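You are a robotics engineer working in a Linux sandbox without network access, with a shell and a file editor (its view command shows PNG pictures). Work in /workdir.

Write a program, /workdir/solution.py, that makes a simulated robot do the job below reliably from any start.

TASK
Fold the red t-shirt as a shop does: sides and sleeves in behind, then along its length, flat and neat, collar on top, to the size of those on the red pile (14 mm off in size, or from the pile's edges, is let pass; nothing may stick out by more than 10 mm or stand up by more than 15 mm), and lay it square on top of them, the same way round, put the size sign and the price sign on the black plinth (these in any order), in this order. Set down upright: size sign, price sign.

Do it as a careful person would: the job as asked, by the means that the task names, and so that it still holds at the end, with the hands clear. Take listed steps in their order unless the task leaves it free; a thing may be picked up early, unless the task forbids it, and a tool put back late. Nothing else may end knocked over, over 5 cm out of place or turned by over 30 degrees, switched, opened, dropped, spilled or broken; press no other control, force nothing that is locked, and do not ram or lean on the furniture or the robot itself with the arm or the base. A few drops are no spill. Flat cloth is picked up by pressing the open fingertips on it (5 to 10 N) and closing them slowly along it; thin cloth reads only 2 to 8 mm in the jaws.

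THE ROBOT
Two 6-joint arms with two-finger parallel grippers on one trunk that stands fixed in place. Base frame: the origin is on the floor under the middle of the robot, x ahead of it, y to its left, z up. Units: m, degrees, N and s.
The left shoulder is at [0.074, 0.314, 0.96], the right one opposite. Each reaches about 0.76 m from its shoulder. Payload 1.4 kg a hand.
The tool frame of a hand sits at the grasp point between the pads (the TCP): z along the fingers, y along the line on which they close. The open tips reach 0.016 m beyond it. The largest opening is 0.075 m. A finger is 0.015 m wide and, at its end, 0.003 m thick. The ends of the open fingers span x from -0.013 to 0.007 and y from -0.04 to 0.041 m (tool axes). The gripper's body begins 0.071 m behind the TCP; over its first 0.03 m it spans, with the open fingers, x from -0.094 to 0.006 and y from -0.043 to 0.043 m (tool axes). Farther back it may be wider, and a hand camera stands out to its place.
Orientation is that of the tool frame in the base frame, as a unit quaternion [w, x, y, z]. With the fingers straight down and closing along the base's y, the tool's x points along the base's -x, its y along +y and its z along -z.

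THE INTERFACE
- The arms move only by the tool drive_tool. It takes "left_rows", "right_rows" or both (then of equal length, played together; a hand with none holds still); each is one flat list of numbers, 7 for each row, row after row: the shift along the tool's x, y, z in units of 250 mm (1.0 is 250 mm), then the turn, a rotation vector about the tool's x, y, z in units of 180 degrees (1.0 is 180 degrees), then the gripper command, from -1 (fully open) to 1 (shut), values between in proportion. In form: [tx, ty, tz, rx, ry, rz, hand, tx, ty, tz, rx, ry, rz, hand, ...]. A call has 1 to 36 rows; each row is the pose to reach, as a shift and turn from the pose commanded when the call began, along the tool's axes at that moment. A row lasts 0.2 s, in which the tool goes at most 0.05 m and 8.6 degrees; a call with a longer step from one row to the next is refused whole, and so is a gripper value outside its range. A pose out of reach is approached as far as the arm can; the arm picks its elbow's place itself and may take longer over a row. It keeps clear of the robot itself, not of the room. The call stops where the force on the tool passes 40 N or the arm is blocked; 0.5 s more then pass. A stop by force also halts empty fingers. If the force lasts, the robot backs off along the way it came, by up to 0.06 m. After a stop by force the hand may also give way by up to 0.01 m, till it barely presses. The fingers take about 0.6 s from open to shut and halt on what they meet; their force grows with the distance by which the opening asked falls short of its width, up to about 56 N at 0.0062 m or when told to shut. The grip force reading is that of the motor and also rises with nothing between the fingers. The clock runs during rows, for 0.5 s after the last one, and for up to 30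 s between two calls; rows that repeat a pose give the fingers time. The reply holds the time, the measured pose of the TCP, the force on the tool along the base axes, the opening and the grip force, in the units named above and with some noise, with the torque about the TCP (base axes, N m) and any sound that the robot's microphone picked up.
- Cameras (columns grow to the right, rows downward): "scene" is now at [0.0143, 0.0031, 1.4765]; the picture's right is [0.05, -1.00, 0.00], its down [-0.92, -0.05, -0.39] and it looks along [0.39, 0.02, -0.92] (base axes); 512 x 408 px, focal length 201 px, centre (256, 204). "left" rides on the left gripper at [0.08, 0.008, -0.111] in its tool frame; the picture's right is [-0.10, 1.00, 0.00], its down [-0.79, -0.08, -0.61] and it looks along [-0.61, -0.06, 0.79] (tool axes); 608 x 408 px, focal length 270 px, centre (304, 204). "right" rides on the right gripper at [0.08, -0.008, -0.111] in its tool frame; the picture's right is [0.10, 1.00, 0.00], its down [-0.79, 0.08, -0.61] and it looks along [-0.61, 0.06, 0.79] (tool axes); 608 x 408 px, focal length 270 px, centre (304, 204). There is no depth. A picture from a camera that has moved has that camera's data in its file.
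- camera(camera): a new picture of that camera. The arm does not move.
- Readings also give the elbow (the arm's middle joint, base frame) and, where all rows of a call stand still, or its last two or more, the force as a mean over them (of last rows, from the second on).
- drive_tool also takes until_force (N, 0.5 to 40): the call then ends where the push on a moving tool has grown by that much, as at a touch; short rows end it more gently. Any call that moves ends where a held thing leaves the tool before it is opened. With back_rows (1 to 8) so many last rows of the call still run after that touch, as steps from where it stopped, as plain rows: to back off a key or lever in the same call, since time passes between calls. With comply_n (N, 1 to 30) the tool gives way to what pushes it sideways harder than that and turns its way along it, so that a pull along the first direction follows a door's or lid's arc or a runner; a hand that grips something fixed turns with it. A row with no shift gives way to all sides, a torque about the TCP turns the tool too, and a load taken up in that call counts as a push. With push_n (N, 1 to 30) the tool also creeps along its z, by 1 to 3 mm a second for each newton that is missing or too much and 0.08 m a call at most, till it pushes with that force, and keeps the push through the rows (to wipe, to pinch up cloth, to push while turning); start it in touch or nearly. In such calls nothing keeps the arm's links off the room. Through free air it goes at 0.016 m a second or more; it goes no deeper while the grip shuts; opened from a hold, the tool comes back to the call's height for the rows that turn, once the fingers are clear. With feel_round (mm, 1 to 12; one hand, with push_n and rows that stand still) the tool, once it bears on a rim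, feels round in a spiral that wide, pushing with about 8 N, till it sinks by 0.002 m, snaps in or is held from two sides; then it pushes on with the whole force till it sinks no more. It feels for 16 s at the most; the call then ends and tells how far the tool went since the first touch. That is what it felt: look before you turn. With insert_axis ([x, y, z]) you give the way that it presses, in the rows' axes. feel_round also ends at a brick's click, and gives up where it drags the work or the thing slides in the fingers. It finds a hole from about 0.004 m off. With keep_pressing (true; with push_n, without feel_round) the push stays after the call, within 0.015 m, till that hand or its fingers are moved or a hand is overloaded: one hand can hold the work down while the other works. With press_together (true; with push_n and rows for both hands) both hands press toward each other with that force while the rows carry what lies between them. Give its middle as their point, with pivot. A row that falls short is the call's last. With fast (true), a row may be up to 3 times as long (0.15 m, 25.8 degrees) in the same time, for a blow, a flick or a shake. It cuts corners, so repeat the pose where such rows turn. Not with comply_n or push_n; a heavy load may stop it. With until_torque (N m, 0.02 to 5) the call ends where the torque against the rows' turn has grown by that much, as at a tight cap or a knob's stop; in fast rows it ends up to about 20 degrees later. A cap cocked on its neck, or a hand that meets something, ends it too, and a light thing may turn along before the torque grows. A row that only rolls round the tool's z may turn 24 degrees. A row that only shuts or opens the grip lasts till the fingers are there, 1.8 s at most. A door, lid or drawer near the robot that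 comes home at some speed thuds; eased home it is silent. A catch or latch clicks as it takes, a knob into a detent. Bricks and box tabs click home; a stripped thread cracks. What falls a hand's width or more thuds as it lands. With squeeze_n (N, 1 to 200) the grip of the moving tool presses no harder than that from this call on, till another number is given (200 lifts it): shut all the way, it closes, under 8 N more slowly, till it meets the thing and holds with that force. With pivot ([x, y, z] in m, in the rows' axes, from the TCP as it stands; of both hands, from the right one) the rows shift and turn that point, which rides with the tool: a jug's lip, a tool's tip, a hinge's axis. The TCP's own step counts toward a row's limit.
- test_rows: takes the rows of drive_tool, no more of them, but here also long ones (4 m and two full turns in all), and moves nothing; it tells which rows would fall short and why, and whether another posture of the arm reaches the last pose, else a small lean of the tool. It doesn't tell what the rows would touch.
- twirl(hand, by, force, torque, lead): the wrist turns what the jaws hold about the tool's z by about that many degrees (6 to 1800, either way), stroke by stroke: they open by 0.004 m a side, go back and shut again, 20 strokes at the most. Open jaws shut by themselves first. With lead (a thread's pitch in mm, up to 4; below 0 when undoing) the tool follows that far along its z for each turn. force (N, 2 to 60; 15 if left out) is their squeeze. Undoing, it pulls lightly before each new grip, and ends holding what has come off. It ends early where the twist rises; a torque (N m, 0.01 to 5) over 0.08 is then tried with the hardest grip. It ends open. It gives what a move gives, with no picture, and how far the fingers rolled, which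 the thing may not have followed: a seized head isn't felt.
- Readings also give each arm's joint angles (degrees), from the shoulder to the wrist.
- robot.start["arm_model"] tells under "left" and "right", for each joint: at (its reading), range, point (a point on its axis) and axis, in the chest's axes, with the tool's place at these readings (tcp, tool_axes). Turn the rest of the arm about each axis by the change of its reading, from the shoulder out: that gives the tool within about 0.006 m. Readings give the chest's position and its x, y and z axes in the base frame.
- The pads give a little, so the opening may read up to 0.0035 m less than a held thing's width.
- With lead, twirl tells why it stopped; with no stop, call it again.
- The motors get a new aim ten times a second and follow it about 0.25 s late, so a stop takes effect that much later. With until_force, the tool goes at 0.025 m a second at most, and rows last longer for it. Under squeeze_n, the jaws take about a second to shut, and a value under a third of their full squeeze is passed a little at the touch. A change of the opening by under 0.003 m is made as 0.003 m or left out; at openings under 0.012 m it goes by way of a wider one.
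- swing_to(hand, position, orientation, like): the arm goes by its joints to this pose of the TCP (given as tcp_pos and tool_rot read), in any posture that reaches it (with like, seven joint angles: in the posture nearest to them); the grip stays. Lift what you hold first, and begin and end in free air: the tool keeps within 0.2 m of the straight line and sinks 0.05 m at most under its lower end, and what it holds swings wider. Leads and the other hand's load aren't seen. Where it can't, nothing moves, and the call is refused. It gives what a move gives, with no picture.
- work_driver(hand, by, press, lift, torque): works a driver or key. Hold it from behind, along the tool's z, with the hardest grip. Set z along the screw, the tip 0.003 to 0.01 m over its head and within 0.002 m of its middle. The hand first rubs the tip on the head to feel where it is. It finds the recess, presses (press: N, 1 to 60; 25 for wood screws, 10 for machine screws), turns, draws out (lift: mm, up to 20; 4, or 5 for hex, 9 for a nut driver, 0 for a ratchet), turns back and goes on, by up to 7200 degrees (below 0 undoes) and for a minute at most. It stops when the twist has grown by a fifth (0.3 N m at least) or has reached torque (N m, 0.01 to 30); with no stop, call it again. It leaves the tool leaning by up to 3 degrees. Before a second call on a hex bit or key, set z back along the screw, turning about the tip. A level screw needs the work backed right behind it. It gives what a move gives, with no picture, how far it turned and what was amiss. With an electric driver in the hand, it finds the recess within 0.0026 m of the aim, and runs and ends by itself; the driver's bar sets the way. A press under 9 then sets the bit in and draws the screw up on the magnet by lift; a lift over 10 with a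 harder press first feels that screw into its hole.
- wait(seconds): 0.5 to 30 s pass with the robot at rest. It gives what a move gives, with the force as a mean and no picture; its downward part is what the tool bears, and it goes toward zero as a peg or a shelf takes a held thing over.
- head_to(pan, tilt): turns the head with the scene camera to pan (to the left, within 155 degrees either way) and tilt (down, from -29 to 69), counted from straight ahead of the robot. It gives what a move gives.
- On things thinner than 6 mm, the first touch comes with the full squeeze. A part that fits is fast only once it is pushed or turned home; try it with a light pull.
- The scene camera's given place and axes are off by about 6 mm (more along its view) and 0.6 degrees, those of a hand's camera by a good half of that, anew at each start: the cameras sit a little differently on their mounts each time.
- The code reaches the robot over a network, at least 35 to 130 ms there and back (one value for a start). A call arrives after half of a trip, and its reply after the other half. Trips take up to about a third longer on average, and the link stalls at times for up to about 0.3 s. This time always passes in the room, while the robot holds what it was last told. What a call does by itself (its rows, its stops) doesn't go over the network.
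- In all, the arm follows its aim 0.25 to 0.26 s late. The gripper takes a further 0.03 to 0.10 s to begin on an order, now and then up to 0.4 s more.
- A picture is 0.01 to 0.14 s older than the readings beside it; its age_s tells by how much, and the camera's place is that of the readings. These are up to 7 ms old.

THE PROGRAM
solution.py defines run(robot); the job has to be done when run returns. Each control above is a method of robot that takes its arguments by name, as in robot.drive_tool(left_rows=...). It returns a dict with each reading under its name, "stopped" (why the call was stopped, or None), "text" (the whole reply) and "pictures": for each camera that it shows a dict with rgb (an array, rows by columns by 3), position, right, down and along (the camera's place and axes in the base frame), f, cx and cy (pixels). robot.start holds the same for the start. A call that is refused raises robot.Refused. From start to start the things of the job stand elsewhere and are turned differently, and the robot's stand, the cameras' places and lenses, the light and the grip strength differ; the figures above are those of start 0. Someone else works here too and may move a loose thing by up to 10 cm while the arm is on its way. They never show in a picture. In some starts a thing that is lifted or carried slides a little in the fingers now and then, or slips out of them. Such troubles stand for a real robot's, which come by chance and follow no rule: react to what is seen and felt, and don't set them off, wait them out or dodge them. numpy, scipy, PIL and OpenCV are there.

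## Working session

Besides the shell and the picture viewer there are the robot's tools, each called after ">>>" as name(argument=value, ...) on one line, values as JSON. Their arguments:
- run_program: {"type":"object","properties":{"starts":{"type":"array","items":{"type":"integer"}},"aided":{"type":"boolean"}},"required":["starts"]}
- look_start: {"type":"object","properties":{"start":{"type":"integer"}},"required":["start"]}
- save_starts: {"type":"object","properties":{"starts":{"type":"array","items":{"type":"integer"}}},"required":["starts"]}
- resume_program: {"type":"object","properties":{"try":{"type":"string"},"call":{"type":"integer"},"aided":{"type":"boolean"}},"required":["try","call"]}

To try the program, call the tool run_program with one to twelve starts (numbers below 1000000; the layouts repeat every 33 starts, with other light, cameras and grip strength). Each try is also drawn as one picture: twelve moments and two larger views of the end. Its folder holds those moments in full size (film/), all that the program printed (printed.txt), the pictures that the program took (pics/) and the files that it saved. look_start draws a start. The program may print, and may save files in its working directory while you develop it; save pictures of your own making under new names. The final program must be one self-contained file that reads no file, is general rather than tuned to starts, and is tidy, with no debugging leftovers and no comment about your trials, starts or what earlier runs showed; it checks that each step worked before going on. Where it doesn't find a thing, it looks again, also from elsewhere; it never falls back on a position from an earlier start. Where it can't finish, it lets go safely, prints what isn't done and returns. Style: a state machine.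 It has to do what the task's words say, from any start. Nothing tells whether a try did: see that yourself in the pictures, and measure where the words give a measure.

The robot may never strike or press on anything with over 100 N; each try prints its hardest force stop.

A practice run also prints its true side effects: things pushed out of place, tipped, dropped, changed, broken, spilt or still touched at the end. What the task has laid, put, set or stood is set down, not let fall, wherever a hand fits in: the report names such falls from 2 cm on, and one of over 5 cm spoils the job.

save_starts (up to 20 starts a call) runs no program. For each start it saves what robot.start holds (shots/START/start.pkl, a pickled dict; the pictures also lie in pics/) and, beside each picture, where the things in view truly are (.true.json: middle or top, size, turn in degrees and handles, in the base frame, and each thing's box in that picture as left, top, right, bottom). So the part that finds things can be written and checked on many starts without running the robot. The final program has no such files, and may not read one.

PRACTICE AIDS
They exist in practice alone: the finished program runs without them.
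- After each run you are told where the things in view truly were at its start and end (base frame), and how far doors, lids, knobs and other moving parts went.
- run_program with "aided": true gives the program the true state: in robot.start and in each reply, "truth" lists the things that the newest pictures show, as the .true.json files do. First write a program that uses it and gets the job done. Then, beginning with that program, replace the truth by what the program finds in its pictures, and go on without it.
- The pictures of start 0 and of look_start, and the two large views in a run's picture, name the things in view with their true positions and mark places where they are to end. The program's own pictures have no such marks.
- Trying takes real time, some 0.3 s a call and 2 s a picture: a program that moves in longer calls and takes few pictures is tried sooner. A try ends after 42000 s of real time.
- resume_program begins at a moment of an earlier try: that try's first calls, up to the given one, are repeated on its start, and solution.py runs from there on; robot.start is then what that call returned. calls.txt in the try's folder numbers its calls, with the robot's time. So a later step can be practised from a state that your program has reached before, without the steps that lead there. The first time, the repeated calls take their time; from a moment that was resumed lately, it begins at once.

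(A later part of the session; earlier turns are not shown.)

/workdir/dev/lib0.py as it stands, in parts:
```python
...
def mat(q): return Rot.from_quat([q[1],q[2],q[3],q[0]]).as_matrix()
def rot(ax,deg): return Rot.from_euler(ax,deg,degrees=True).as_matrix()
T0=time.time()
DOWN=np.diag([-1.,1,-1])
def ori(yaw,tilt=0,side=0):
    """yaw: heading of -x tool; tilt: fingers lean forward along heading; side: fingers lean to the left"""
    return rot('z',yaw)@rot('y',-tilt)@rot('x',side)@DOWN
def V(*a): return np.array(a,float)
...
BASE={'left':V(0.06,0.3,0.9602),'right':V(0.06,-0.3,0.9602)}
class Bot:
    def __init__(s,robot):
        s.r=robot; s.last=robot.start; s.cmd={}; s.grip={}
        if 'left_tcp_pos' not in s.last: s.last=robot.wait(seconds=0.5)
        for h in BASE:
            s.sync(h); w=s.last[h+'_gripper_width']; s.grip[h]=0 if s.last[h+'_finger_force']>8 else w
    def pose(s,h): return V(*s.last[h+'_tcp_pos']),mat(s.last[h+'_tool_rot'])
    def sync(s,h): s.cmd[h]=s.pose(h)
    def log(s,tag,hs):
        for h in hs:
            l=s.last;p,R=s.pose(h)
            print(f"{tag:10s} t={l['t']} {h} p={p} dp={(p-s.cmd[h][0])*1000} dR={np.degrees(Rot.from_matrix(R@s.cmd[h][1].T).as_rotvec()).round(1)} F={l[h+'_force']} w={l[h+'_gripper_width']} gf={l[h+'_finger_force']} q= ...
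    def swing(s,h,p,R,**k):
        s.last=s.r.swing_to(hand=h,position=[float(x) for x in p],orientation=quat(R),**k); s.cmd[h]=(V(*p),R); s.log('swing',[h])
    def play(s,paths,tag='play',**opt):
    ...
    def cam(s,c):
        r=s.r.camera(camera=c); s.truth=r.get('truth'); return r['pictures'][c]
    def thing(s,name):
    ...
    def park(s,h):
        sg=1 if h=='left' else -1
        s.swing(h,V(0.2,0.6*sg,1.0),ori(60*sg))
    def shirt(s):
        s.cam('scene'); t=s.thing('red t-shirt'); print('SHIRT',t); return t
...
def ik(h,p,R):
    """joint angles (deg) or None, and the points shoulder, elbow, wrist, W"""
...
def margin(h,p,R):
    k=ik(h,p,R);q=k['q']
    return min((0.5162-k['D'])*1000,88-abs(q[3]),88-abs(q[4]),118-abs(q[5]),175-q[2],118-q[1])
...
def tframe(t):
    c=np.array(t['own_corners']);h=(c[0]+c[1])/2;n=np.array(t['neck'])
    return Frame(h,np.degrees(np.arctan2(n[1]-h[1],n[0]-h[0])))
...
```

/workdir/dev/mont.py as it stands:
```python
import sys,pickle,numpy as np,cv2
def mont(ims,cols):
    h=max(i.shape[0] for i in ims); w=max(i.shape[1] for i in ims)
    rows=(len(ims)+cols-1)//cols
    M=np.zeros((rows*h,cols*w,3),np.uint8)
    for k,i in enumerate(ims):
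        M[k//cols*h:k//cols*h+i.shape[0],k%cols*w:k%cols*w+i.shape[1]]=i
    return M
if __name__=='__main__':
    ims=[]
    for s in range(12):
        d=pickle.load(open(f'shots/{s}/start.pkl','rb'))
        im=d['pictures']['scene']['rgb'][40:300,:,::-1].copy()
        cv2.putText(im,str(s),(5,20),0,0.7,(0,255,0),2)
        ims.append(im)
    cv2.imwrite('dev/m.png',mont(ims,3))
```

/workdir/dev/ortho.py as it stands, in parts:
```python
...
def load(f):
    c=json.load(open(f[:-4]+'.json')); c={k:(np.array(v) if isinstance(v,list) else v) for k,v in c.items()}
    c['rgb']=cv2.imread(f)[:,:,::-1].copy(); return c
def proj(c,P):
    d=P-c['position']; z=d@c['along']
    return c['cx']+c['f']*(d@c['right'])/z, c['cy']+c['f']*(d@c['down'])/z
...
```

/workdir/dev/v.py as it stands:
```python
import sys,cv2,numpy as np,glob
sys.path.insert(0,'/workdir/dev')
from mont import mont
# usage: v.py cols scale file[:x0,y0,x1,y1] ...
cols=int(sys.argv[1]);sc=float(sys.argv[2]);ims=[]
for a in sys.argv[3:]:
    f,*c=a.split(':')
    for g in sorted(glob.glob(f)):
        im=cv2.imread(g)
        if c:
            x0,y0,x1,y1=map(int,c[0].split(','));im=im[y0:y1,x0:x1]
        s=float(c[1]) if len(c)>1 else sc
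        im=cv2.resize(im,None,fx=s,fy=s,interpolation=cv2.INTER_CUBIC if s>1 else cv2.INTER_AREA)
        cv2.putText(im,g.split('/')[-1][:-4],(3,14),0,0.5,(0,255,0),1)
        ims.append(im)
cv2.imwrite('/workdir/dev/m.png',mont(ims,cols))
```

```bash
cd /workdir; ls -d runs/* | tail -4; R=$(ls -d runs/*start2 | tail -1); grep -v SHIRT $R/printed.txt | cut -c1-330 | head -24; for R in $(ls -d runs/* | tail -4); do ls $R/pics | grep png | tr '\n' ' '; echo; done
```

```text
runs/006_start10
runs/006_start15
runs/006_start2
runs/006_start29
swing      t=2.0 right p=[ 0.1996 -0.6003  1.    ] dp=[-0.4 -0.3  0. ] dR=[-0.3  0.  -0.3] F=[-1.8, 4.4, -2.8] w=0.075 gf=0.1 q=[-64.4, 23.5, 0.0, 71.6, 84.8, 90.1, -4.2] wall=1 
swing      t=3.6 left p=[0.1998 0.601  1.    ] dp=[-0.2  1.   0. ] dR=[ 0.4  0.1 -0.1] F=[-3.8, -6.4, -3.4] w=0.075 gf=0.1 q=[-64.4, 23.5, 0.0, 71.5, 84.7, 90.2, -4.5] wall=2 
VAR A
swing      t=6.4 left p=[0.5021 0.2024 0.8469] dp=[ 0.6441 -0.3857  0.9   ] dR=[-0.3 -0.1 -0.2] F=[-1.3, 0.5, 1.3] w=0.075 gf=0.1 q=[10.8, 57.2, 0.0, 50.1, 72.5, 89.6, 15.7] wall=4 
over       t=7.6 left p=[0.5023 0.2026 0.7713] dp=[ 0.8441 -0.1857  0.3   ] dR=[-0.2 -0.2 -0. ] F=[-0.8, -0.1, 1.9] w=0.03 gf=0.1 q=[10.8, 61.8, 0.0, 58.8, 59.2, 89.9, 16.0] wall=5 
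touch      t=9.3 left p=[0.502  0.2029 0.7592] dp=[ 0.5441  0.1143 18.2   ] dR=[-0.2 -0.1 -0. ] F=[-3.3, 0.6, 1.0] w=0.03 gf=0.0 q=[10.8, 62.9, 0.0, 59.5, 57.4, 89.9, 16.0] wall=12 ["stopped in row 6 (left hand): the force on the tool changed by as much as was asked; the commanded pose now lies on the row's line, as far along as
pinch      t=12.1 left p=[0.5009 0.1935 0.7573] dp=[-2.4541  5.5388 -1.9   ] dR=[ 1.2  0.4 -0.4] F=[1.9, 1.3, 9.2] w=0.0032 gf=22.4 q=[12.4, 64.4, 0.0, 57.1, 59.1, 91.2, 17.1] wall=46 
arc        t=15.9 left p=[0.5149 0.0334 0.7681] dp=[ 1.9055 -4.7551 -4.9662] dR=[-0.1  0.3 -0.2] F=[-0.5, -0.3, 1.6] w=0.0032 gf=22.1 q=[29.8, 72.4, 0.0, 37.5, 60.5, 96.6, 34.2] wall=79 
open       t=17.4 left p=[0.5154 0.0223 0.769 ] dp=[ 1.3223 -3.9041 -6.0662] dR=[-0.1  0.1 -0.1] F=[-4.8, 3.5, 0.8] w=0.0244 gf=0.2 q=[30.8, 75.4, 0.0, 31.2, 63.6, 96.9, 35.3] wall=93 
go         t=18.6 left p=[0.5155 0.0215 0.8127] dp=[  1.4223  -4.7041 -32.3662] dR=[-0.3 -0.2 -0.3] F=[-2.2, 2.4, 1.6] w=0.0244 gf=0.1 q=[30.9, 77.8, 0.0, 16.5, 75.7, 96.9, 35.3] wall=100 ["left hand out of reach, approached as far as the arm can: row 3 (row 3: the arm can't take that pose from this posture; short by 0.009 m and
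swing      t=20.5 left p=[0.1991 0.6005 0.9987] dp=[-0.9  0.5 -1.3] dR=[-0.1  0.6 -0.1] F=[1.0, 1.2, -1.7] w=0.0244 gf=0.0 q=[-64.3, 23.8, 0.0, 71.4, 85.0, 90.5, -4.4] wall=101 
swing      t=22.4 left p=[0.3068 0.1283 0.8453] dp=[-0.5278 -0.6597 -0.7   ] dR=[-0.1  0.2 -0. ] F=[5.8, -3.1, -0.6] w=0.0244 gf=0.1 q=[29.9, 21.0, 0.0, 111.4, 47.7, 89.8, 35.1] wall=103 
over       t=23.6 left p=[0.307  0.1275 0.7715] dp=[-0.3278 -1.4597  0.5   ] dR=[-0.2  0.2 -0. ] F=[-0.1, -0.5, 2.8] w=0.0284 gf=0.1 q=[29.9, 30.7, 0.0, 117.0, 32.3, 89.7, 35.2] wall=104 
touch      t=25.3 left p=[0.3064 0.1285 0.7569] dp=[-0.9278 -0.4597 15.9   ] dR=[-0.4  0.3 -0. ] F=[-0.9, -0.1, 0.9] w=0.0284 gf=0.1 q=[29.8, 33.0, 0.0, 117.7, 29.4, 89.5, 34.9] wall=105 ["stopped in row 6 (left hand): the force on the tool changed by as much as was asked; the commanded pose now lies on the row's line, as far al
pinch      t=28.1 left p=[0.3076 0.117  0.7566] dp=[-0.1541  3.4388 -0.3   ] dR=[ 0.4  0.5 -0.2] F=[-0.4, 2.9, 8.8] w=0.0 gf=43.7 q=[31.6, 34.4, 0.0, 115.3, 30.9, 90.2, 36.5] wall=107 
arc        t=30.5 left p=[0.3131 0.0754 0.7718] dp=[ 0.9877 -0.7761 -1.2   ] dR=[ 0.2  0.  -0. ] F=[-1.9, 2.0, 1.4] w=0.0 gf=42.7 q=[36.7, 36.3, 0.0, 107.0, 36.8, 90.1, 41.9] wall=116 
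open       t=31.9 left p=[0.3145 0.0617 0.7727] dp=[ 1.3044 -2.5251 -2.3   ] dR=[ 0.1 -0.1 -0.2] F=[-2.6, 3.4, 0.3] w=0.024 gf=0.1 q=[38.2, 37.7, 0.0, 104.2, 38.1, 90.1, 43.2] wall=131 
go         t=33.3 left p=[0.3137 0.0624 0.8406] dp=[ 0.5044 -1.8251 -4.4   ] dR=[ 0.2  0.1 -0.1] F=[-0.4, 1.2, -1.8] w=0.024 gf=0.1 q=[38.2, 29.9, 0.0, 99.3, 51.1, 90.1, 43.2] wall=140 
swing      t=35.3 left p=[0.1998 0.6003 0.9995] dp=[-0.2  0.3 -0.5] dR=[0.1 0.2 0.1] F=[-1.0, -3.3, -1.8] w=0.024 gf=0.1 q=[-64.3, 23.6, 0.0, 71.5, 84.9, 90.3, -4.2] wall=142 
swing      t=37.1 right p=[ 0.533  -0.1416  0.8478] dp=[1.7059 0.3282 1.6866] dR=[ 0.4 -0.4 -0. ] F=[-0.8, -1.1, 0.9] w=0.075 gf=0.1 q=[17.7, 73.7, 0.0, 16.9, 84.0, 90.8, 12.5] wall=144 
over       t=38.2 right p=[ 0.5311 -0.142   0.7708] dp=[-0.1941 -0.0718 -0.3134] dR=[ 0.1  0.1 -0.1] F=[-8.9, -2.5, 1.3] w=0.03 gf=0.1 q=[17.7, 70.7, 0.0, 40.7, 63.8, 91.0, 12.6] wall=145 
touch      t=39.2 right p=[ 0.5317 -0.1423  0.7708] dp=[ 0.4059 -0.3718 29.6866] dR=[ 0.1  0.1 -0.1] F=[-2.0, -0.5, -0.2] w=0.03 gf=0.1 q=[17.7, 70.8, 0.0, 40.5, 63.8, 91.0, 12.6] wall=145 ["stopped in row 2 (right hand): the force on the tool changed by as much as was asked; the commanded pose now lies on the row's line, as far
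pinch      t=42.0 right p=[ 0.5315 -0.1317  0.7572] dp=[  1.1541  -4.3388 -13.6   ] dR=[-0.9  0.   0.4] F=[-1.7, -2.6, 8.3] w=0.0 gf=0.2 q=[19.1, 74.0, 0.0, 37.0, 64.4, 92.0, 13.4] wall=165 
arc        t=45.8 right p=[0.5118 0.0262 0.7685] dp=[-0.1526  4.2049 -4.154 ] dR=[0.  0.2 0.2] F=[0.3, -0.8, 1.3] w=0.0 gf=0.1 q=[36.8, 70.8, 0.0, 41.3, 49.9, 100.6, 29.7] wall=178 
000_left.png 000_right.png 000_scene.png 004_scene.png 010_left.png 012_left.png 013_scene.png 016_left.png 018_scene.png 024_left.png 026_left.png 027_scene.png 030_left.png 032_scene.png 038_right.png 040_right.png 041_scene.png 044_right.png 046_scene.png 052_right.png 054_right.png 055_scene.png 058_right.png 060_scene.png 
000_left.png 000_right.png 000_scene.png 004_scene.png 010_left.png 012_left.png 013_scene.png 016_left.png 018_scene.png 024_right.png 026_right.png 027_scene.png 030_right.png 032_scene.png 
000_left.png 000_right.png 000_scene.png 004_scene.png 010_left.png 012_left.png 013_scene.png 016_left.png 018_scene.png 024_left.png 026_left.png 027_scene.png 030_left.png 032_scene.png 038_right.png 040_right.png 041_scene.png 044_right.png 
000_left.png 000_right.png 000_scene.png 004_scene.png 012_left.png 013_right.png 014_scene.png 016_left.png 017_right.png 018_scene.png 021_left.png 022_right.png 026_scene.png 034_right.png 035_left.png 036_scene.png 038_right.png 039_left.png 040_scene.png 043_right.png 044_left.png 048_scene.png 
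```

```bash
cd /workdir; python3 dev/ortho.py 4 0.2,0.68,-0.22,0.28,0.745,0.0013 runs/006_start2/pics/0{18,32,41}_scene.png runs/006_start10/pics/0{18,32,46,60}_scene.png runs/006_start15/pics/0{18,32}_scene.png runs/006_start29/pics/0{26,48}_scene.png; cp dev/m.png dev/m2.png; python3 dev/v.py 4 0.64 runs/006_start2/pics/0{10,12,16,24,26,30,38}_[lr]*.png runs/006_start15/pics/0{24,26,30}_right.png runs/006_start10/pics/0{10,12,24,26,38,40}_[lr]*.png; for s in 2 10 15 29; do grep '^pinch' runs/006_start$s/printed.txt | awk '{print $2,$3}' | tr '\n' ' '; grep '^pinch' runs/006_start$s/printed.txt | grep -o 'w=.*gf=[0-9.]*' | tr '\n' ' '; echo; done
```

```text
t=12.1 left t=28.1 left t=42.0 right w=0.0032 gf=22.4 w=0.0 gf=43.7 w=0.0 gf=0.2 
t=10.9 left t=24.4 left t=40.7 right t=54.5 right w=0.0 gf=45.7 w=0.0005 gf=0.9 w=0.0038 gf=18.7 w=0.0 gf=8.4 
t=12.4 left t=26.3 right w=0.0024 gf=51.1 w=0.0032 gf=15.7 
t=14.8 left t=14.8 right t=33.1 right t=33.1 left w=0.0 gf=41.8 w=0.0016 gf=4.5 w=0.0 gf=41.7 w=0.0 gf=1.9 
```

View /workdir/dev/m2.png

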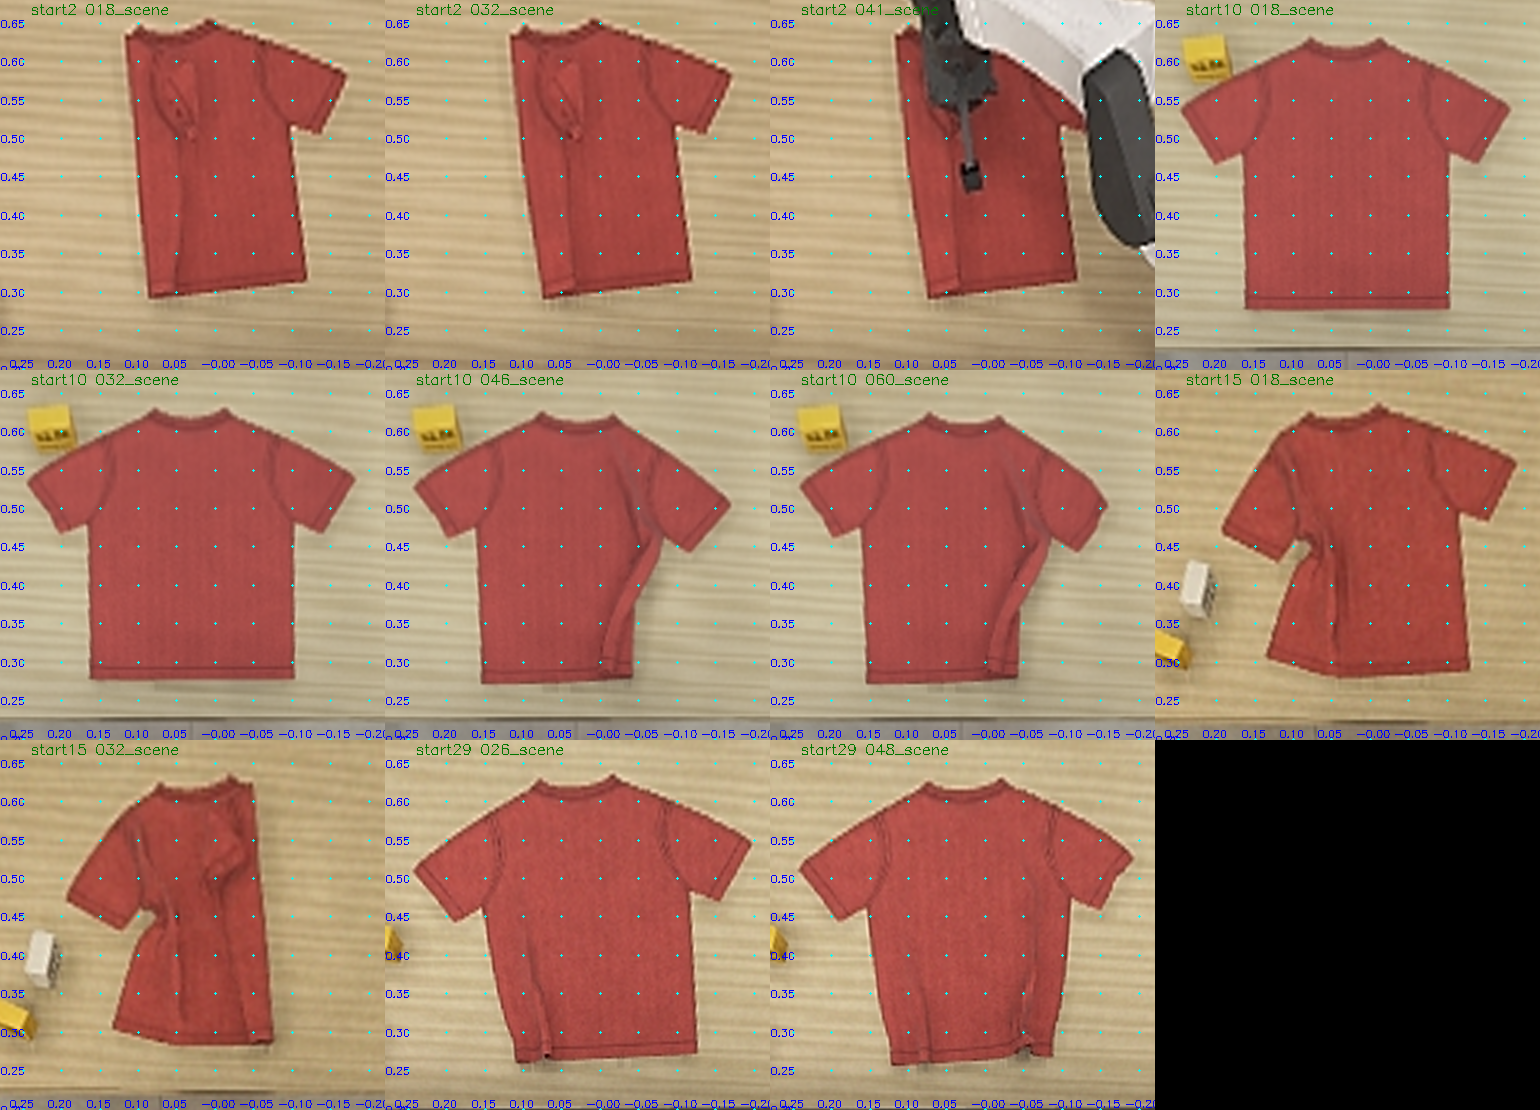

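View /workdir/dev/m.png

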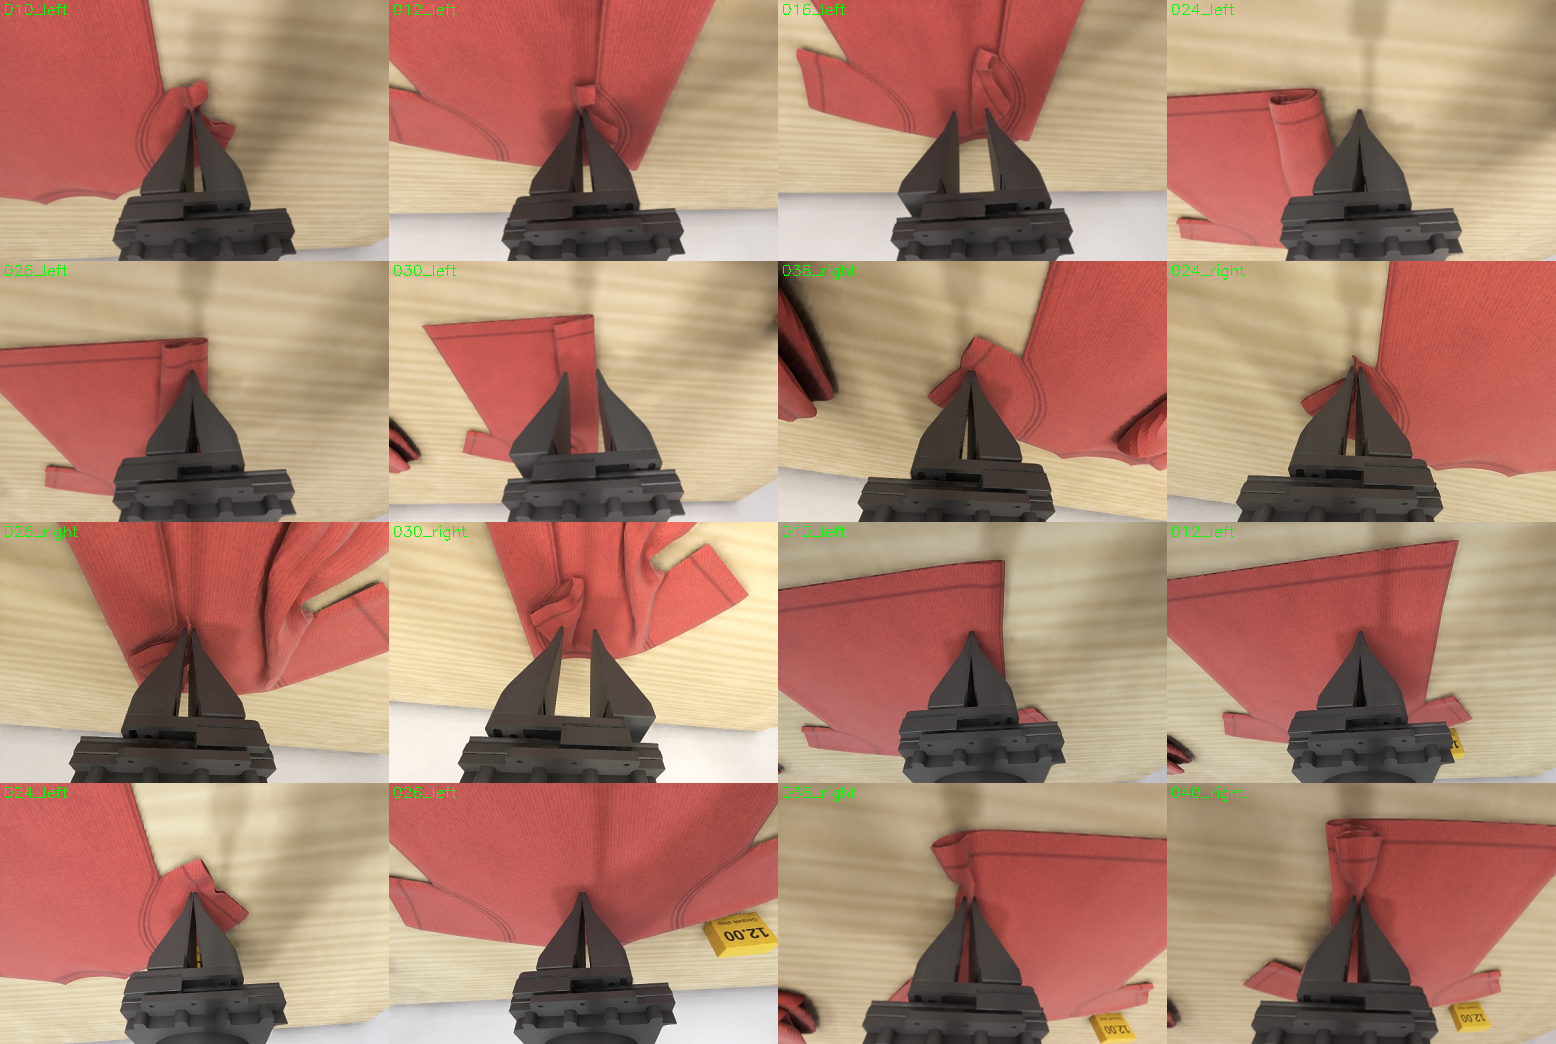

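```bash
cd /workdir; cat > dev/tmpl.py <<'E'
import sys; sys.path.insert(0,'dev')
from ortho import *
import re,glob
from scipy import ndimage as ni
np.set_printoptions(precision=4,suppress=True)
def redness(rgb):
    a=rgb.astype('f4'); return (a[...,0]-a[...,1])/(a[...,0]+a[...,1]+10)
if __name__=='__main__':
    acc=[]
    for s,f in ((0,'runs/004_start0/pics/003_scene.png'),(2,'runs/006_start2/pics/004_scene.png'),(10,'runs/006_start10/pics/004_scene.png'),(15,'runs/006_start15/pics/004_scene.png'),(29,'runs/006_start29/pics/004_scene.png')):
        t=[t for t in json.load(open(f'shots/{s}/pics/000_scene.true.json'))['things'] if t['name']=='red t-shirt'][0]
        c=load(f); C=np.array(t['own_corners']); h=(C[0]+C[1])/2; n=np.array(t['neck']); e=(n-h)[:2]; e/=np.linalg.norm(e); l=np.array([-e[1],e[0]])
        U,Vv=np.meshgrid(np.arange(0.40,-0.05,-0.001),np.arange(0.25,-0.2505,-0.001),indexing='ij')
        P=np.stack([h[0]+U*e[0]+Vv*l[0],h[1]+U*e[1]+Vv*l[1],0*U+0.744],-1)
        u,v=proj(c,P); im=cv2.remap(c['rgb'],(u-.5).astype('f4'),(v-.5).astype('f4'),cv2.INTER_CUBIC)
        m=redness(im)>0.24; lab,k=ni.label(m); m=lab==lab[250,250]
        print(s,'centroid',U[m].mean().round(4),Vv[m].mean().round(4),'area',m.sum(),'u',U[m].min().round(3),U[m].max().round(3),'v',Vv[m].min().round(3),Vv[m].max().round(3),'w',m[300].sum(),m[380].sum(),m[230].sum())
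        M=np.float32([[1,0,Vv[m].mean()*1000],[0,1,(U[m].mean()-0.18)*1000]])
        acc.append(cv2.warpAffine(im,M,im.shape[1::-1]).astype('f4'))
    A=np.mean(acc,0); A=(A+A[:,::-1])/2
    m=(redness(A)>0.24).astype('u1'); lab,k=ni.label(m); m=(lab==lab[250,250]).astype('u1')
    cs=cv2.findContours(m,cv2.RETR_EXTERNAL,cv2.CHAIN_APPROX_NONE)[0][0]
    p=cv2.approxPolyDP(cs,1.5,True)[:,0]
    print(np.c_[0.4-p[:,1]*.001,0.25-p[:,0]*.001])
    cv2.imwrite('dev/m.png',cv2.resize(A[:,:,::-1].astype('u1'),None,fx=1.5,fy=1.5))
E
python3 dev/tmpl.py
```

```text
0 centroid 0.1609 -0.0016 area 95852 u -0.012 0.331 v -0.208 0.207 w 260 262 260
2 centroid 0.1857 -0.001 area 102510 u 0.007 0.362 v -0.216 0.213 w 269 267 268
10 centroid 0.1776 0.0088 area 99438 u 0.002 0.351 v -0.202 0.22 w 264 264 265
15 centroid 0.1769 -0.004 area 102407 u -0.002 0.352 v -0.218 0.21 w 269 267 269
29 centroid 0.2024 -0.001 area 109840 u 0.016 0.387 v -0.223 0.221 w 275 276 276
[[ 0.266  0.212]
 [ 0.26   0.212]
 [ 0.197  0.172]
 [ 0.208  0.142]
 [ 0.208  0.137]
 [ 0.205  0.134]
 [ 0.011  0.133]
 [ 0.005  0.13 ]
 [ 0.003  0.11 ]
 [ 0.004 -0.127]
 [ 0.007 -0.132]
 [ 0.205 -0.134]
 [ 0.208 -0.137]
 [ 0.208 -0.142]
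 [ 0.197 -0.172]
 [ 0.26  -0.212]
 [ 0.266 -0.212]
 [ 0.273 -0.205]
 [ 0.298 -0.162]
 [ 0.321 -0.114]
 [ 0.34  -0.067]
 [ 0.353 -0.047]
 [ 0.353 -0.041]
 [ 0.344 -0.023]
 [ 0.342 -0.006]
 [ 0.344  0.023]
 [ 0.353  0.041]
 [ 0.353  0.047]
 [ 0.34   0.067]
 [ 0.321  0.114]
 [ 0.298  0.162]
 [ 0.275  0.202]]
```

```bash
cd /workdir; cat > dev/handerr.py <<'E'
import sys; sys.path.insert(0,'dev')
from tmpl import *
from scipy.optimize import least_squares
from scipy.spatial.transform import Rotation as Rot
import pickle
H=np.array([(0,0.134),(0.204,0.135),(0.193,0.172),(0.262,0.213),(0.294,0.162),(0.317,0.114),(0.336,0.067),(0.351,0.044),(0.340,0.023),(0.338,0)])
POLY=np.r_[H,H[-2::-1]*[1,-1]]
def pdist(P,poly):
    A=poly;B=np.roll(poly,-1,0);d=B-A
    t=np.clip(((P[:,None]-A)*d).sum(-1)/(d*d).sum(-1),0,1)
    r=P[:,None]-A-t[...,None]*d; D=np.linalg.norm(r,axis=-1); k=D.argmin(1);i=np.arange(len(P))
    return D[i,k]*np.sign(r[i,k,0]*d[k,1]-r[i,k,1]*d[k,0])
def edges(rgb):
    r=redness(cv2.GaussianBlur(rgb,(0,0),0.8)); m=(r>0.24).astype('u1')
    tab=(rgb[...,0]>120)&(r<0.15); tab=ni.binary_opening(tab,iterations=1); near=ni.binary_dilation(tab,iterations=4)
    dark=ni.binary_dilation((rgb.max(-1)<110)&(r<0.15),iterations=5)
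    P=np.concatenate([c[:,0] for c in cv2.findContours(m,cv2.RETR_EXTERNAL,cv2.CHAIN_APPROX_NONE)[0] if len(c)>60])
    ok=near[P[:,1],P[:,0]]&~dark[P[:,1],P[:,0]]&(P[:,0]>2)&(P[:,1]>2)&(P[:,0]<rgb.shape[1]-3)
    return P[ok]+.5
def fit(c,t,tcp):
    C=np.array(t['own_corners']); h=(C[0]+C[1])/2; n=np.array(t['neck']); e=(n-h)[:2]; e/=np.linalg.norm(e); l=np.array([-e[1],e[0]])
    poly=h[:2]+POLY[:,:1]*e+POLY[:,1:]*l
    E=edges(c['rgb']); D=c['along']+((E[:,:1]-c['cx'])*c['right']+(E[:,1:]-c['cy'])*c['down'])/c['f']
    def res(x,D):
        R=Rot.from_rotvec(x[3:]).as_matrix(); o=tcp+R@(c['position']-tcp)+x[:3]; d=D@R.T
        P=o+d*((0.744-o[2])/d[:,2:]); return pdist(P[:,:2],poly)
    x=np.zeros(6); D=D[np.abs(res(x,D))<0.035]
    if len(D)<250: return None
    for fs in (0.01,0.002,0.001):
        x=least_squares(lambda x:np.r_[res(x,D),x[:3]*0.1,x[3:]*0.01],x,loss='cauchy',f_scale=fs).x
    return x,len(D),np.median(np.abs(res(x,D)))
if __name__=='__main__':
  for s in range(33):
    d=pickle.load(open(f'shots/{s}/start.pkl','rb'))
    t=[t for t in json.load(open(f'shots/{s}/pics/000_scene.true.json'))['things'] if t['name']=='red t-shirt'][0]
    for h in ('right','left'):
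        try: r=fit(d['pictures'][h],t,np.array(d[h+'_tcp_pos']))
        except ValueError: r=None
        if r and r[1]>380: print(s,h,'dp',(r[0][:3]*1000).round(0),'dR',np.degrees(r[0][3:]).round(1),r[1],'%.1f'%(r[2]*1000))
E
python3 dev/handerr.py
```

```text
1 right dp [ 5. -6. -1.] dR [ 0.2 -0.8  2.8] 583 0.4
2 right dp [ 2.  5. -4.] dR [-2.3 -3.6 -1.9] 623 0.4
2 left dp [-0.  4.  3.] dR [ 1.  -1.3  3.7] 609 0.5
3 right dp [  0. -10.  -5.] dR [-1.6  0.8  0.5] 715 0.4
4 right dp [-9. -3. 12.] dR [ 3.7 -1.8 -2.1] 482 0.5
5 right dp [-10.   1.   6.] dR [ 2.  -1.5 -0.7] 477 0.5
5 left dp [-2.  3.  5.] dR [-1.9  0.7 -2. ] 610 0.5
6 right dp [ 4. -7.  1.] dR [1.9 1.9 1.8] 656 0.6
7 right dp [-4. -0.  1.] dR [ 0.6 -1.2 -2.6] 494 0.6
8 right dp [-6. -5.  3.] dR [-2.2  3.4  1.5] 429 0.4
9 right dp [-1.  2.  3.] dR [-0.5 -2.9 -0.1] 709 0.4
9 left dp [-2.  7.  5.] dR [-0.4  2.2 -2. ] 732 0.5
10 right dp [-7.  6. -2.] dR [ 2.8 -2.8 -1.2] 770 0.5
11 right dp [-6. -5.  1.] dR [ 1.5 -1.5  0.7] 554 0.6
12 right dp [ 8. -7. -3.] dR [-3.5 -1.  -1. ] 731 0.5
13 right dp [-10. -12.   9.] dR [0.4 1.8 0.3] 441 0.5
14 right dp [ -4. -12.   1.] dR [0.2 0.6 2.1] 502 0.5
15 right dp [ 8.  5. -2.] dR [-1.7 -3.1 -3.4] 590 0.5
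15 left dp [-2.  7.  2.] dR [-0.4  4.1  1.8] 638 0.4
16 right dp [  4. -20. -11.] dR [-4.4 -1.2  1.7] 409 0.4
16 left dp [-2.  4.  8.] dR [-1.8 -0.2 -2.7] 592 0.6
17 right dp [-2.  3.  2.] dR [-0.4 -3.3  2. ] 711 0.5
17 left dp [ 3.  4. -1.] dR [-0.5  2.   1.5] 618 0.5
18 right dp [-9. -0. 10.] dR [1.1 0.9 0.9] 465 0.6
18 left dp [4. 9. 2.] dR [ 4.5 -0.2  1.6] 511 0.4
19 right dp [ -1. -11.   1.] dR [-1.7  1.6  1.9] 561 0.5
19 left dp [ 3.  8. -9.] dR [1.5 0.3 0.4] 390 0.6
20 right dp [-8. -9. -0.] dR [-0.6 -0.4  3.8] 599 0.5
21 left dp [-5.  1.  0.] dR [0.2 0.  4.8] 536 0.5
22 right dp [-4.  2.  5.] dR [-0.5 -1.1  0.6] 759 0.5
22 left dp [-3.  3.  4.] dR [-0.   2.   3.3] 717 0.5
23 right dp [0. 1. 3.] dR [ 3.3 -3.6  0. ] 751 0.4
23 left dp [-6. -4. -7.] dR [-0.1 -3.1  1.4] 592 0.6
25 right dp [ 3. -3. -6.] dR [-0.4 -0.9 -0.2] 743 0.7
26 right dp [ 2. -7.  2.] dR [ 1.3  0.3 -1.8] 720 0.6
27 right dp [-3. -1.  6.] dR [-1.1 -1.   1.1] 751 0.6
27 left dp [ -6.  -7. -11.] dR [-1.7 -2.3  1.1] 527 0.8
28 right dp [-3.  1. -0.] dR [ 3.  -3.2  1. ] 769 0.4
28 left dp [-3. -2.  3.] dR [-3.1 -0.6 -1. ] 618 0.4
29 right dp [ -6. -12.  -3.] dR [-0.1  2.9  2.2] 741 0.3
29 left dp [2. 6. 6.] dR [ 1.2  2.6 -0.5] 722 0.5
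30 right dp [-10.  -2.   1.] dR [ 1.9 -0.7  1.5] 561 0.5
31 right dp [-11.  -1.   8.] dR [ 2.2 -0.2 -3.6] 463 0.5
32 right dp [ 0. -0.  0.] dR [0. 0. 0.] 561 10.9
```

```bash
cd /workdir; python3 - <<'E'
s=open('dev/lib0.py').read()
s=s.replace("T0=time.time()","T0=time.time()\nLOG=open('log.txt','w',buffering=1)\ndef print(*a): LOG.write(' '.join(str(x) for x in a)+'\\n')")
s=s.replace("""'wall=%.0f'%(time.time()-T0),[x for""","""'wall=%.0f'%(time.time()-T0),[x[:150] for""")
open('dev/lib0.py','w').write(s)
E
cat > dev/e3.py <<'E'
def run(robot):
    b=Bot(robot)
    b.park('right'); b.park('left'); b.last=robot.head_to(pan=0,tilt=58)
    t=b.shirt(); F=tframe(t); data=[]
    rng=np.random.default_rng(1)
    for h,sg in (('left',1),('right',-1)):
        n=0
        b.swing(h,V(0.35,0.2*sg,0.95),ori(0))
        while n<30:
            yaw=rng.uniform(-130,130); R=ori(yaw,rng.uniform(-15,40),rng.uniform(-25,25))
            aim=F(rng.uniform(0.1,0.25),rng.uniform(-0.08,0.08))
            d=R@V(-0.35,0,0.94); p=aim-d*rng.uniform(0.2,0.36)-R@V(0.08,0,-0.111)
            if margin(h,p,R)<8 or p[2]<0.83: continue
            try: b.swing(h,p,R)
            except robot.Refused as e: print('refused',e); continue
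            n+=1; b.last=robot.wait(seconds=0.5)
            pic=b.cam(h); pic=dict(pic); pic['rgb']=cv2.imencode('.png',pic['rgb'])[1]
            data.append((h,{k:v for k,v in b.last.items() if k.startswith(h)},pic))
        b.swing(h,V(0.35,0.2*sg,0.95),ori(0))
        b.park(h)
    print(b.shirt())
    pickle.dump((t,data,robot.start['arm_model']),open('cal.pkl','wb'))
E
cat dev/lib0.py dev/e3.py > solution.py
```

```text
(no output)
```

>>> run_program(starts=[2,10,29], aided=true)

```text
start 2: the program ran to its end; ended at 158 s after 191 calls; force stops 0; side effects: none; picture: runs/007_start2/film.png
truly, at the start (base frame, m): red t-shirt middle [0.473, 0.026, 0.742], its own corners (two of the hem, then the upper outer ends) [[0.303, -0.124, 0.742], [0.279, 0.144, 0.745], [0.541, 0.242, 0.743], [0.579, -0.174, 0.743]], the middle of its top edge [0.633, 0.041, 0.742], 100% lying open; size sign middle [0.25, 0.457, 0.761], turned -86.0 degrees; black plinth top [0.265, -0.34, 0.755], turned -90.0 degrees; price sign middle [0.262, 0.312, 0.761], turned 153.0 degrees; folded red t-shirt middle [0.518, -0.334, 0.77], turned -97.0 degrees; folded red t-shirt middle [0.515, -0.337, 0.75], turned -99.0 degrees
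truly, at the end (base frame, m): red t-shirt middle [0.473, 0.026, 0.742], its own corners (two of the hem, then the upper outer ends) [[0.303, -0.124, 0.742], [0.279, 0.144, 0.745], [0.541, 0.242, 0.743], [0.579, -0.174, 0.743]], the middle of its top edge [0.633, 0.041, 0.742], 100% lying open; size sign middle [0.25, 0.457, 0.761], turned -86.0 degrees; black plinth top [0.265, -0.34, 0.755], turned -90.0 degrees; price sign middle [0.262, 0.312, 0.761], turned 153.0 degrees

start 10: the program ran to its end; ended at 156 s after 192 calls; force stops 0; side effects: none; picture: runs/007_start10/film.png
truly, at the start (base frame, m): red t-shirt middle [0.46, 0.024, 0.742], its own corners (two of the hem, then the upper outer ends) [[0.278, -0.111, 0.742], [0.277, 0.158, 0.745], [0.547, 0.233, 0.743], [0.548, -0.185, 0.743]], the middle of its top edge [0.62, 0.024, 0.742], 100% lying open; size sign middle [0.38, 0.393, 0.761], turned 164.0 degrees; black plinth top [0.315, -0.44, 0.755], turned -90.0 degrees; price sign middle [0.589, 0.198, 0.761], turned -84.0 degrees; folded red t-shirt middle [0.563, -0.399, 0.77], turned -111.0 degrees; folded red t-shirt middle [0.561, -0.4, 0.75], turned -114.0 degrees
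truly, at the end (base frame, m): red t-shirt middle [0.46, 0.024, 0.742], its own corners (two of the hem, then the upper outer ends) [[0.278, -0.111, 0.742], [0.277, 0.158, 0.745], [0.547, 0.233, 0.743], [0.548, -0.185, 0.743]], the middle of its top edge [0.62, 0.024, 0.742], 100% lying open; size sign middle [0.38, 0.393, 0.761], turned 164.0 degrees; black plinth top [0.315, -0.44, 0.755], turned -90.0 degrees; price sign middle [0.589, 0.198, 0.761], turned -84.0 degrees

start 29: the program ran to its end; ended at 168 s after 192 calls; force stops 0; side effects: none; picture: runs/007_start29/film.png
truly, at the start (base frame, m): red t-shirt middle [0.433, 0.02, 0.742], its own corners (two of the hem, then the upper outer ends) [[0.256, -0.122, 0.742], [0.245, 0.147, 0.745], [0.511, 0.233, 0.743], [0.529, -0.185, 0.743]], the middle of its top edge [0.593, 0.027, 0.742], 100% lying open; size sign middle [0.266, 0.311, 0.761], turned 3.0 degrees; black plinth top [0.265, -0.39, 0.755], turned -90.0 degrees; price sign middle [0.389, 0.278, 0.761], turned 78.0 degrees; folded red t-shirt middle [0.46, -0.439, 0.77], turned -112.0 degrees; folded red t-shirt middle [0.457, -0.44, 0.75], turned -114.0 degrees
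truly, at the end (base frame, m): red t-shirt middle [0.433, 0.02, 0.742], its own corners (two of the hem, then the upper outer ends) [[0.256, -0.122, 0.742], [0.245, 0.147, 0.745], [0.511, 0.233, 0.743], [0.529, -0.185, 0.743]], the middle of its top edge [0.593, 0.027, 0.742], 100% lying open; size sign middle [0.266, 0.311, 0.761], turned 3.0 degrees; black plinth top [0.265, -0.39, 0.755], turned -90.0 degrees; price sign middle [0.389, 0.278, 0.761], turned 78.0 degrees; folded red t-shirt middle [0.46, -0.439, 0.77], turned -112.0 degrees; folded red t-shirt middle [0.457, -0.44, 0.75], turned -114.0 degrees
```

```bash
cd /workdir; cat > dev/cal.py <<'E'
import sys; sys.path.insert(0,'dev')
from handerr import *
exec(open('dev/lib0.py').read().replace("LOG=open('log.txt','w',buffering=1)\ndef print(*a): LOG.write(' '.join(str(x) for x in a)+'\\n')",""))
def subedges(rgb):
    E=edges(rgb)-.5
    r=cv2.GaussianBlur(redness(rgb),(0,0),1.2); gx=cv2.Sobel(r,5,1,0);gy=cv2.Sobel(r,5,0,1)
    i=E.astype(int); n=np.c_[gx[i[:,1],i[:,0]],gy[i[:,1],i[:,0]]]; n/=np.linalg.norm(n,axis=1,keepdims=True)+1e-9
    s=np.arange(-5,5.01,0.25); P=E[:,None]+s[None,:,None]*n[:,None]
    a=rgb.astype('f4'); rg=a[...,0]-a[...,1]
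    v=ni.map_coordinates(redness(rgb),[P[...,1],P[...,0]],order=1)
    lo=v[:,:6].mean(1);hi=v[:,-6:].mean(1); f=np.clip((v-lo[:,None])/(hi-lo+1e-6)[:,None],0,1)
    off=5.125-f.sum(1)*0.25
    ok=(hi-lo>0.2)&(np.abs(off)<2.5)
    return (E+off[:,None]*n)[ok]+.5
def twists(h,p,R):
    k=ik(h,p,R);S,E,P5,W=k['pts'];az=np.radians(k['q'][0]);n=V(-np.sin(az),np.cos(az),0);a=(W-P5)/0.074
    ax=np.array([V(0,0,1),n,n,n,np.cross(a,n),R[:,2]]);pt=np.array([BASE[h],S,E,P5,W,W])
    J=np.r_[np.cross(ax,p-pt).T,ax.T]
    ms=[((S+E)/2,1.3,2),((E+P5)/2,1.0,3),((P5+W)/2,0.45,4),(W+0.03*R[:,2],0.4,5),(W+0.08*R[:,2]+0.01*R[:,0],0.7,6)]
    tau=np.array([sum(m*ax[j]@np.cross(c-pt[j],V(0,0,-9.8)) for c,m,l in ms if j<l) for j in range(6)])
    return J,tau,k['q']
def views(run):
    t,data,am=pickle.load(open(run+'/cal.pkl','rb'))
    C=np.array(t['own_corners']); h0=(C[0]+C[1])/2; n=np.array(t['neck']); e=(n-h0)[:2]; e/=np.linalg.norm(e); l=np.array([-e[1],e[0]])
    poly=h0[:2]+POLY[:,:1]*e+POLY[:,1:]*l; out=[]
    for h,rd,c in data:
        c['rgb']=cv2.imdecode(c['rgb'],1); tcp=V(*rd[h+'_tcp_pos']);R0=mat(rd[h+'_tool_rot'])
        try: E=subedges(c['rgb'])
        except ValueError: continue
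        D=c['along']+((E[:,:1]-c['cx'])*c['right']+(E[:,1:]-c['cy'])*c['down'])/c['f']
        def pts(x,D):
            R=Rot.from_rotvec(x[3:]).as_matrix(); o=tcp+R@(c['position']-tcp)+x[:3]; d=D@R.T
            return (o+d*((0.744-o[2])/d[:,2:]))[:,:2]
        res=lambda x,D:pdist(pts(x,D),poly)
        x=np.zeros(6); D=D[(np.abs(res(x,D))<0.04)&(D[:,2]<-0.2)]
        if len(D)<200: continue
        for fs in (0.01,0.002,0.0007):
            r=least_squares(lambda x:np.r_[res(x,D),x[:3]*0.1,x[3:]*0.01],x,loss='cauchy',f_scale=fs);x=r.x
        P=pts(x,D)-h0[:2]
        out.append(dict(h=h,x=x,H=r.jac.T@r.jac,p=tcp,R=R0,med=np.median(np.abs(res(x,D))),n=len(D),uv=np.c_[P@e,P@l],rd=rd))
    return out
if __name__=='__main__':
    A={s:views(f'runs/007_start{s}') for s in (2,10,29)}
    pickle.dump(A,open('dev/views.pkl','wb'))
    for v in A[2][:30]:
        J,tau,q=twists(v['h'],v['p'],v['R']); sd=np.sqrt(np.diag(np.linalg.inv(v['H'])))*0.003
        print(v['h'],v['n'],'%.1f'%(v['med']*1e3),(v['x'][:3]*1e3).round(0),np.degrees(v['x'][3:]).round(1),'sd %.1f'%np.degrees(sd[3:]).max(),'dq',np.degrees(np.linalg.solve(J,v['x'])).round(1),'tau',tau[1:].round(2),q[[0,4,5]].round())
E
python3 dev/cal.py
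```

```text
left 635 0.7 [-6. -1.  4.] [-1.  -0.1  5.6] sd 0.5 dq [-1.5 -1.5  1.4  0.   4.  -5.9] tau [ 8.58  5.06  1.01 -0.03  0.02] [-34.   6. -29.]
left 605 0.4 [-2. -2.  1.] [0.4 0.3 3.8] sd 0.6 dq [-0.7 -0.6  0.7 -0.8  2.1 -4.1] tau [9.49 5.28 0.64 0.15 0.01] [-31. -16.  12.]
left 550 0.2 [-1. -2.  1.] [-0.2 -1.8  3.8] sd 0.4 dq [-0.6 -0.1  0.1 -0.5  1.6 -4.3] tau [ 9.53  5.17  0.11 -0.16 -0.01] [-46.  11.  31.]
left 521 0.3 [-4. -2. -3.] [-0.1  0.4  4.3] sd 0.2 dq [-0.7 -1.3  2.9 -3.4  1.5 -5.2] tau [ 9.7   5.42  0.51  0.21 -0.01] [-20. -24.  64.]
left 832 0.1 [-1.  3. -2.] [-1.1 -2.2  3.8] sd 0.3 dq [ 0.2 -1.5  3.2 -2.8  0.8 -3.8] tau [11.55  5.12  0.07 -0.27 -0.02] [-39.  20.  44.]
left 530 0.5 [-11. -11.  -3.] [ 1.1 -2.6  6.7] sd 0.9 dq [-3.3 -1.   3.  -3.5  6.4 -8.1] tau [10.85  5.55  0.63 -0.04 -0.02] [-36.  -0.  36.]
left 738 0.5 [ 4. -1. -1.] [ 1.9 -0.1  4.6] sd 0.2 dq [-0.5  0.5 -1.   1.1  2.1 -5. ] tau [10.17  5.08  0.13  0.13  0.01] [-36.  -6. -86.]
left 642 0.5 [ 4.  1. -1.] [1.6 0.5 3.7] sd 0.7 dq [-0.2  0.7 -1.3  1.1  1.5 -3.8] tau [10.42  5.08  0.1   0.17  0.01] [-23.  -9. -75.]
left 683 0.5 [ 3. -4. -3.] [ 0.1 -3.3  4.5] sd 0.2 dq [-0.7  2.  -2.8  2.2  2.3 -6.3] tau [11.83  4.92 -0.12 -0.3  -0.01] [-53.  33. -79.]
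left 433 0.2 [-1. -2.  2.] [-0.2  0.6  3.6] sd 0.2 dq [-1.1 -0.7  0.4 -0.9  2.4 -4.4] tau [ 6.35  4.6   0.87  0.18 -0.01] [-22. -23.  44.]
left 575 0.3 [ 2.  1. -3.] [0.7 0.5 2.9] sd 0.2 dq [ 0.2  0.1  0.5 -1.4  0.8 -3.1] tau [10.62  4.88  0.03  0.28  0.03] [-11. -27.  21.]
left 526 0.3 [ 2. -2. -2.] [ 0.9 -0.6  4.9] sd 0.4 dq [-0.8  1.7 -2.9  2.4  2.3 -5.4] tau [12.6   5.43  0.36 -0.07  0.02] [ -39.   12. -101.]
left 607 0.4 [ 2.  3. -1.] [0.2 1.1 3.1] sd 0.3 dq [ 0.5  0.   0.3 -0.7  0.6 -2.9] tau [9.31 5.02 0.43 0.3  0.02] [-19. -30.  17.]
left 738 0.4 [-3.  5. -2.] [-1.2 -1.9  3.7] sd 0.3 dq [ 0.4 -3.1  5.6 -4.6  0.3 -3.4] tau [10.47  5.07  0.01 -0.1  -0.  ] [-36.   4.  61.]
left 547 0.4 [-3.  9. -5.] [-1.1 -1.6  2.5] sd 1.7 dq [ 0.8 -1.9  5.4 -5.6  0.2 -1.9] tau [9.11 5.09 0.64 0.12 0.02] [ -19.   -5. -107.]
left 518 0.5 [4. 2. 1.] [-0.9 -0.1  3.7] sd 0.3 dq [ 0.2 -0.1  0.2 -0.3  1.1 -3.4] tau [ 6.24  5.52  0.77 -0.01  0.03] [-31.   6. -60.]
left 573 0.5 [-0. -1.  0.] [-1.  -1.5  3.9] sd 0.3 dq [-0.8  0.1  0.   0.6  1.6 -5.1] tau [ 9.11  5.26  0.25 -0.24  0.02] [ -67.   27. -106.]
left 627 0.3 [-2. -1. -0.] [ 0.3 -1.   4.2] sd 0.3 dq [-0.6 -0.8  1.4 -1.5  2.  -4.4] tau [ 9.82  5.34  0.36  0.01 -0.  ] [-34.  -3.  23.]
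left 577 0.2 [-4. -2. -0.] [-0.6 -1.6  3.9] sd 0.3 dq [-1.2 -0.6  1.1 -1.   2.5 -4.6] tau [ 7.92  5.39  0.47 -0.14 -0.02] [-49.  12.  10.]
left 479 0.4 [-3. -3. -3.] [1.2 0.3 4.2] sd 0.3 dq [-0.7 -3.5  7.3 -5.8  1.5 -5.5] tau [12.67  5.18  0.12  0.27  0.01] [-17. -29.  58.]
left 591 0.4 [ 1.  2. -1.] [-0.7 -2.6  4.3] sd 0.7 dq [-0.4 -0.9  2.1 -0.7  1.7 -5.3] tau [10.75  5.16  0.09 -0.29  0.01] [-48.  31. -95.]
left 657 0.5 [-1. -7. -1.] [ 1.2 -1.1  5.8] sd 0.5 dq [-1.5  0.2 -0.1 -0.1  4.1 -6.3] tau [11.52  5.49  0.52 -0.01  0.01] [-31.   3. -23.]
left 635 0.3 [-3. -2. -1.] [ 0.8 -1.6  4. ] sd 0.4 dq [-0.8 -0.6  1.4 -1.4  2.2 -4.5] tau [11.11  5.17  0.13 -0.02 -0.  ] [-42.  -1.  20.]
left 624 0.8 [ 2. -1.  4.] [-0.6 -0.9  3.9] sd 0.3 dq [-0.2 -0.  -0.8  1.1  1.6 -4. ] tau [ 8.87  4.93  0.55 -0.19 -0.01] [-37.  20. -28.]
left 584 0.2 [-5. -1.  3.] [ 0.6 -2.1  4.1] sd 1.1 dq [-1.  -2.9  4.7 -2.1  2.  -5.1] tau [11.7   5.18  0.15 -0.11  0.  ] [-28.  15. -83.]
left 375 0.5 [3. 2. 5.] [-1.5  0.3  4.1] sd 0.4 dq [ 0.1 -1.1 -0.2  1.3  1.6 -4. ] tau [ 4.6   4.41  1.04 -0.05  0.02] [-39.  10. -41.]
left 575 0.3 [-2. -3.  0.] [0.4 1.1 3.4] sd 0.2 dq [-0.7 -1.2  1.6 -2.5  1.3 -5. ] tau [8.26 4.88 0.27 0.36 0.01] [  2. -38.  57.]
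left 450 0.5 [-7. -3.  3.] [ 0.5 -1.1  5.6] sd 0.4 dq [-1.5 -1.5  2.1 -1.7  3.4 -6.2] tau [10.38  5.2   0.53 -0.02 -0.02] [-27.  -3.  47.]
left 711 0.4 [0. 1. 1.] [ 0.  -1.8  3.1] sd 0.2 dq [-0.1 -1.2  1.8 -1.4  1.3 -3.2] tau [10.83  5.04 -0.02 -0.12 -0.01] [-41.  11.  -7.]
left 658 0.4 [-2.  4. -3.] [-0.5 -1.1  3.7] sd 0.3 dq [ 0.3 -2.1  4.2 -3.7  0.4 -3.4] tau [10.72  5.15  0.11  0.01 -0.  ] [-32.  -6.  62.]
```

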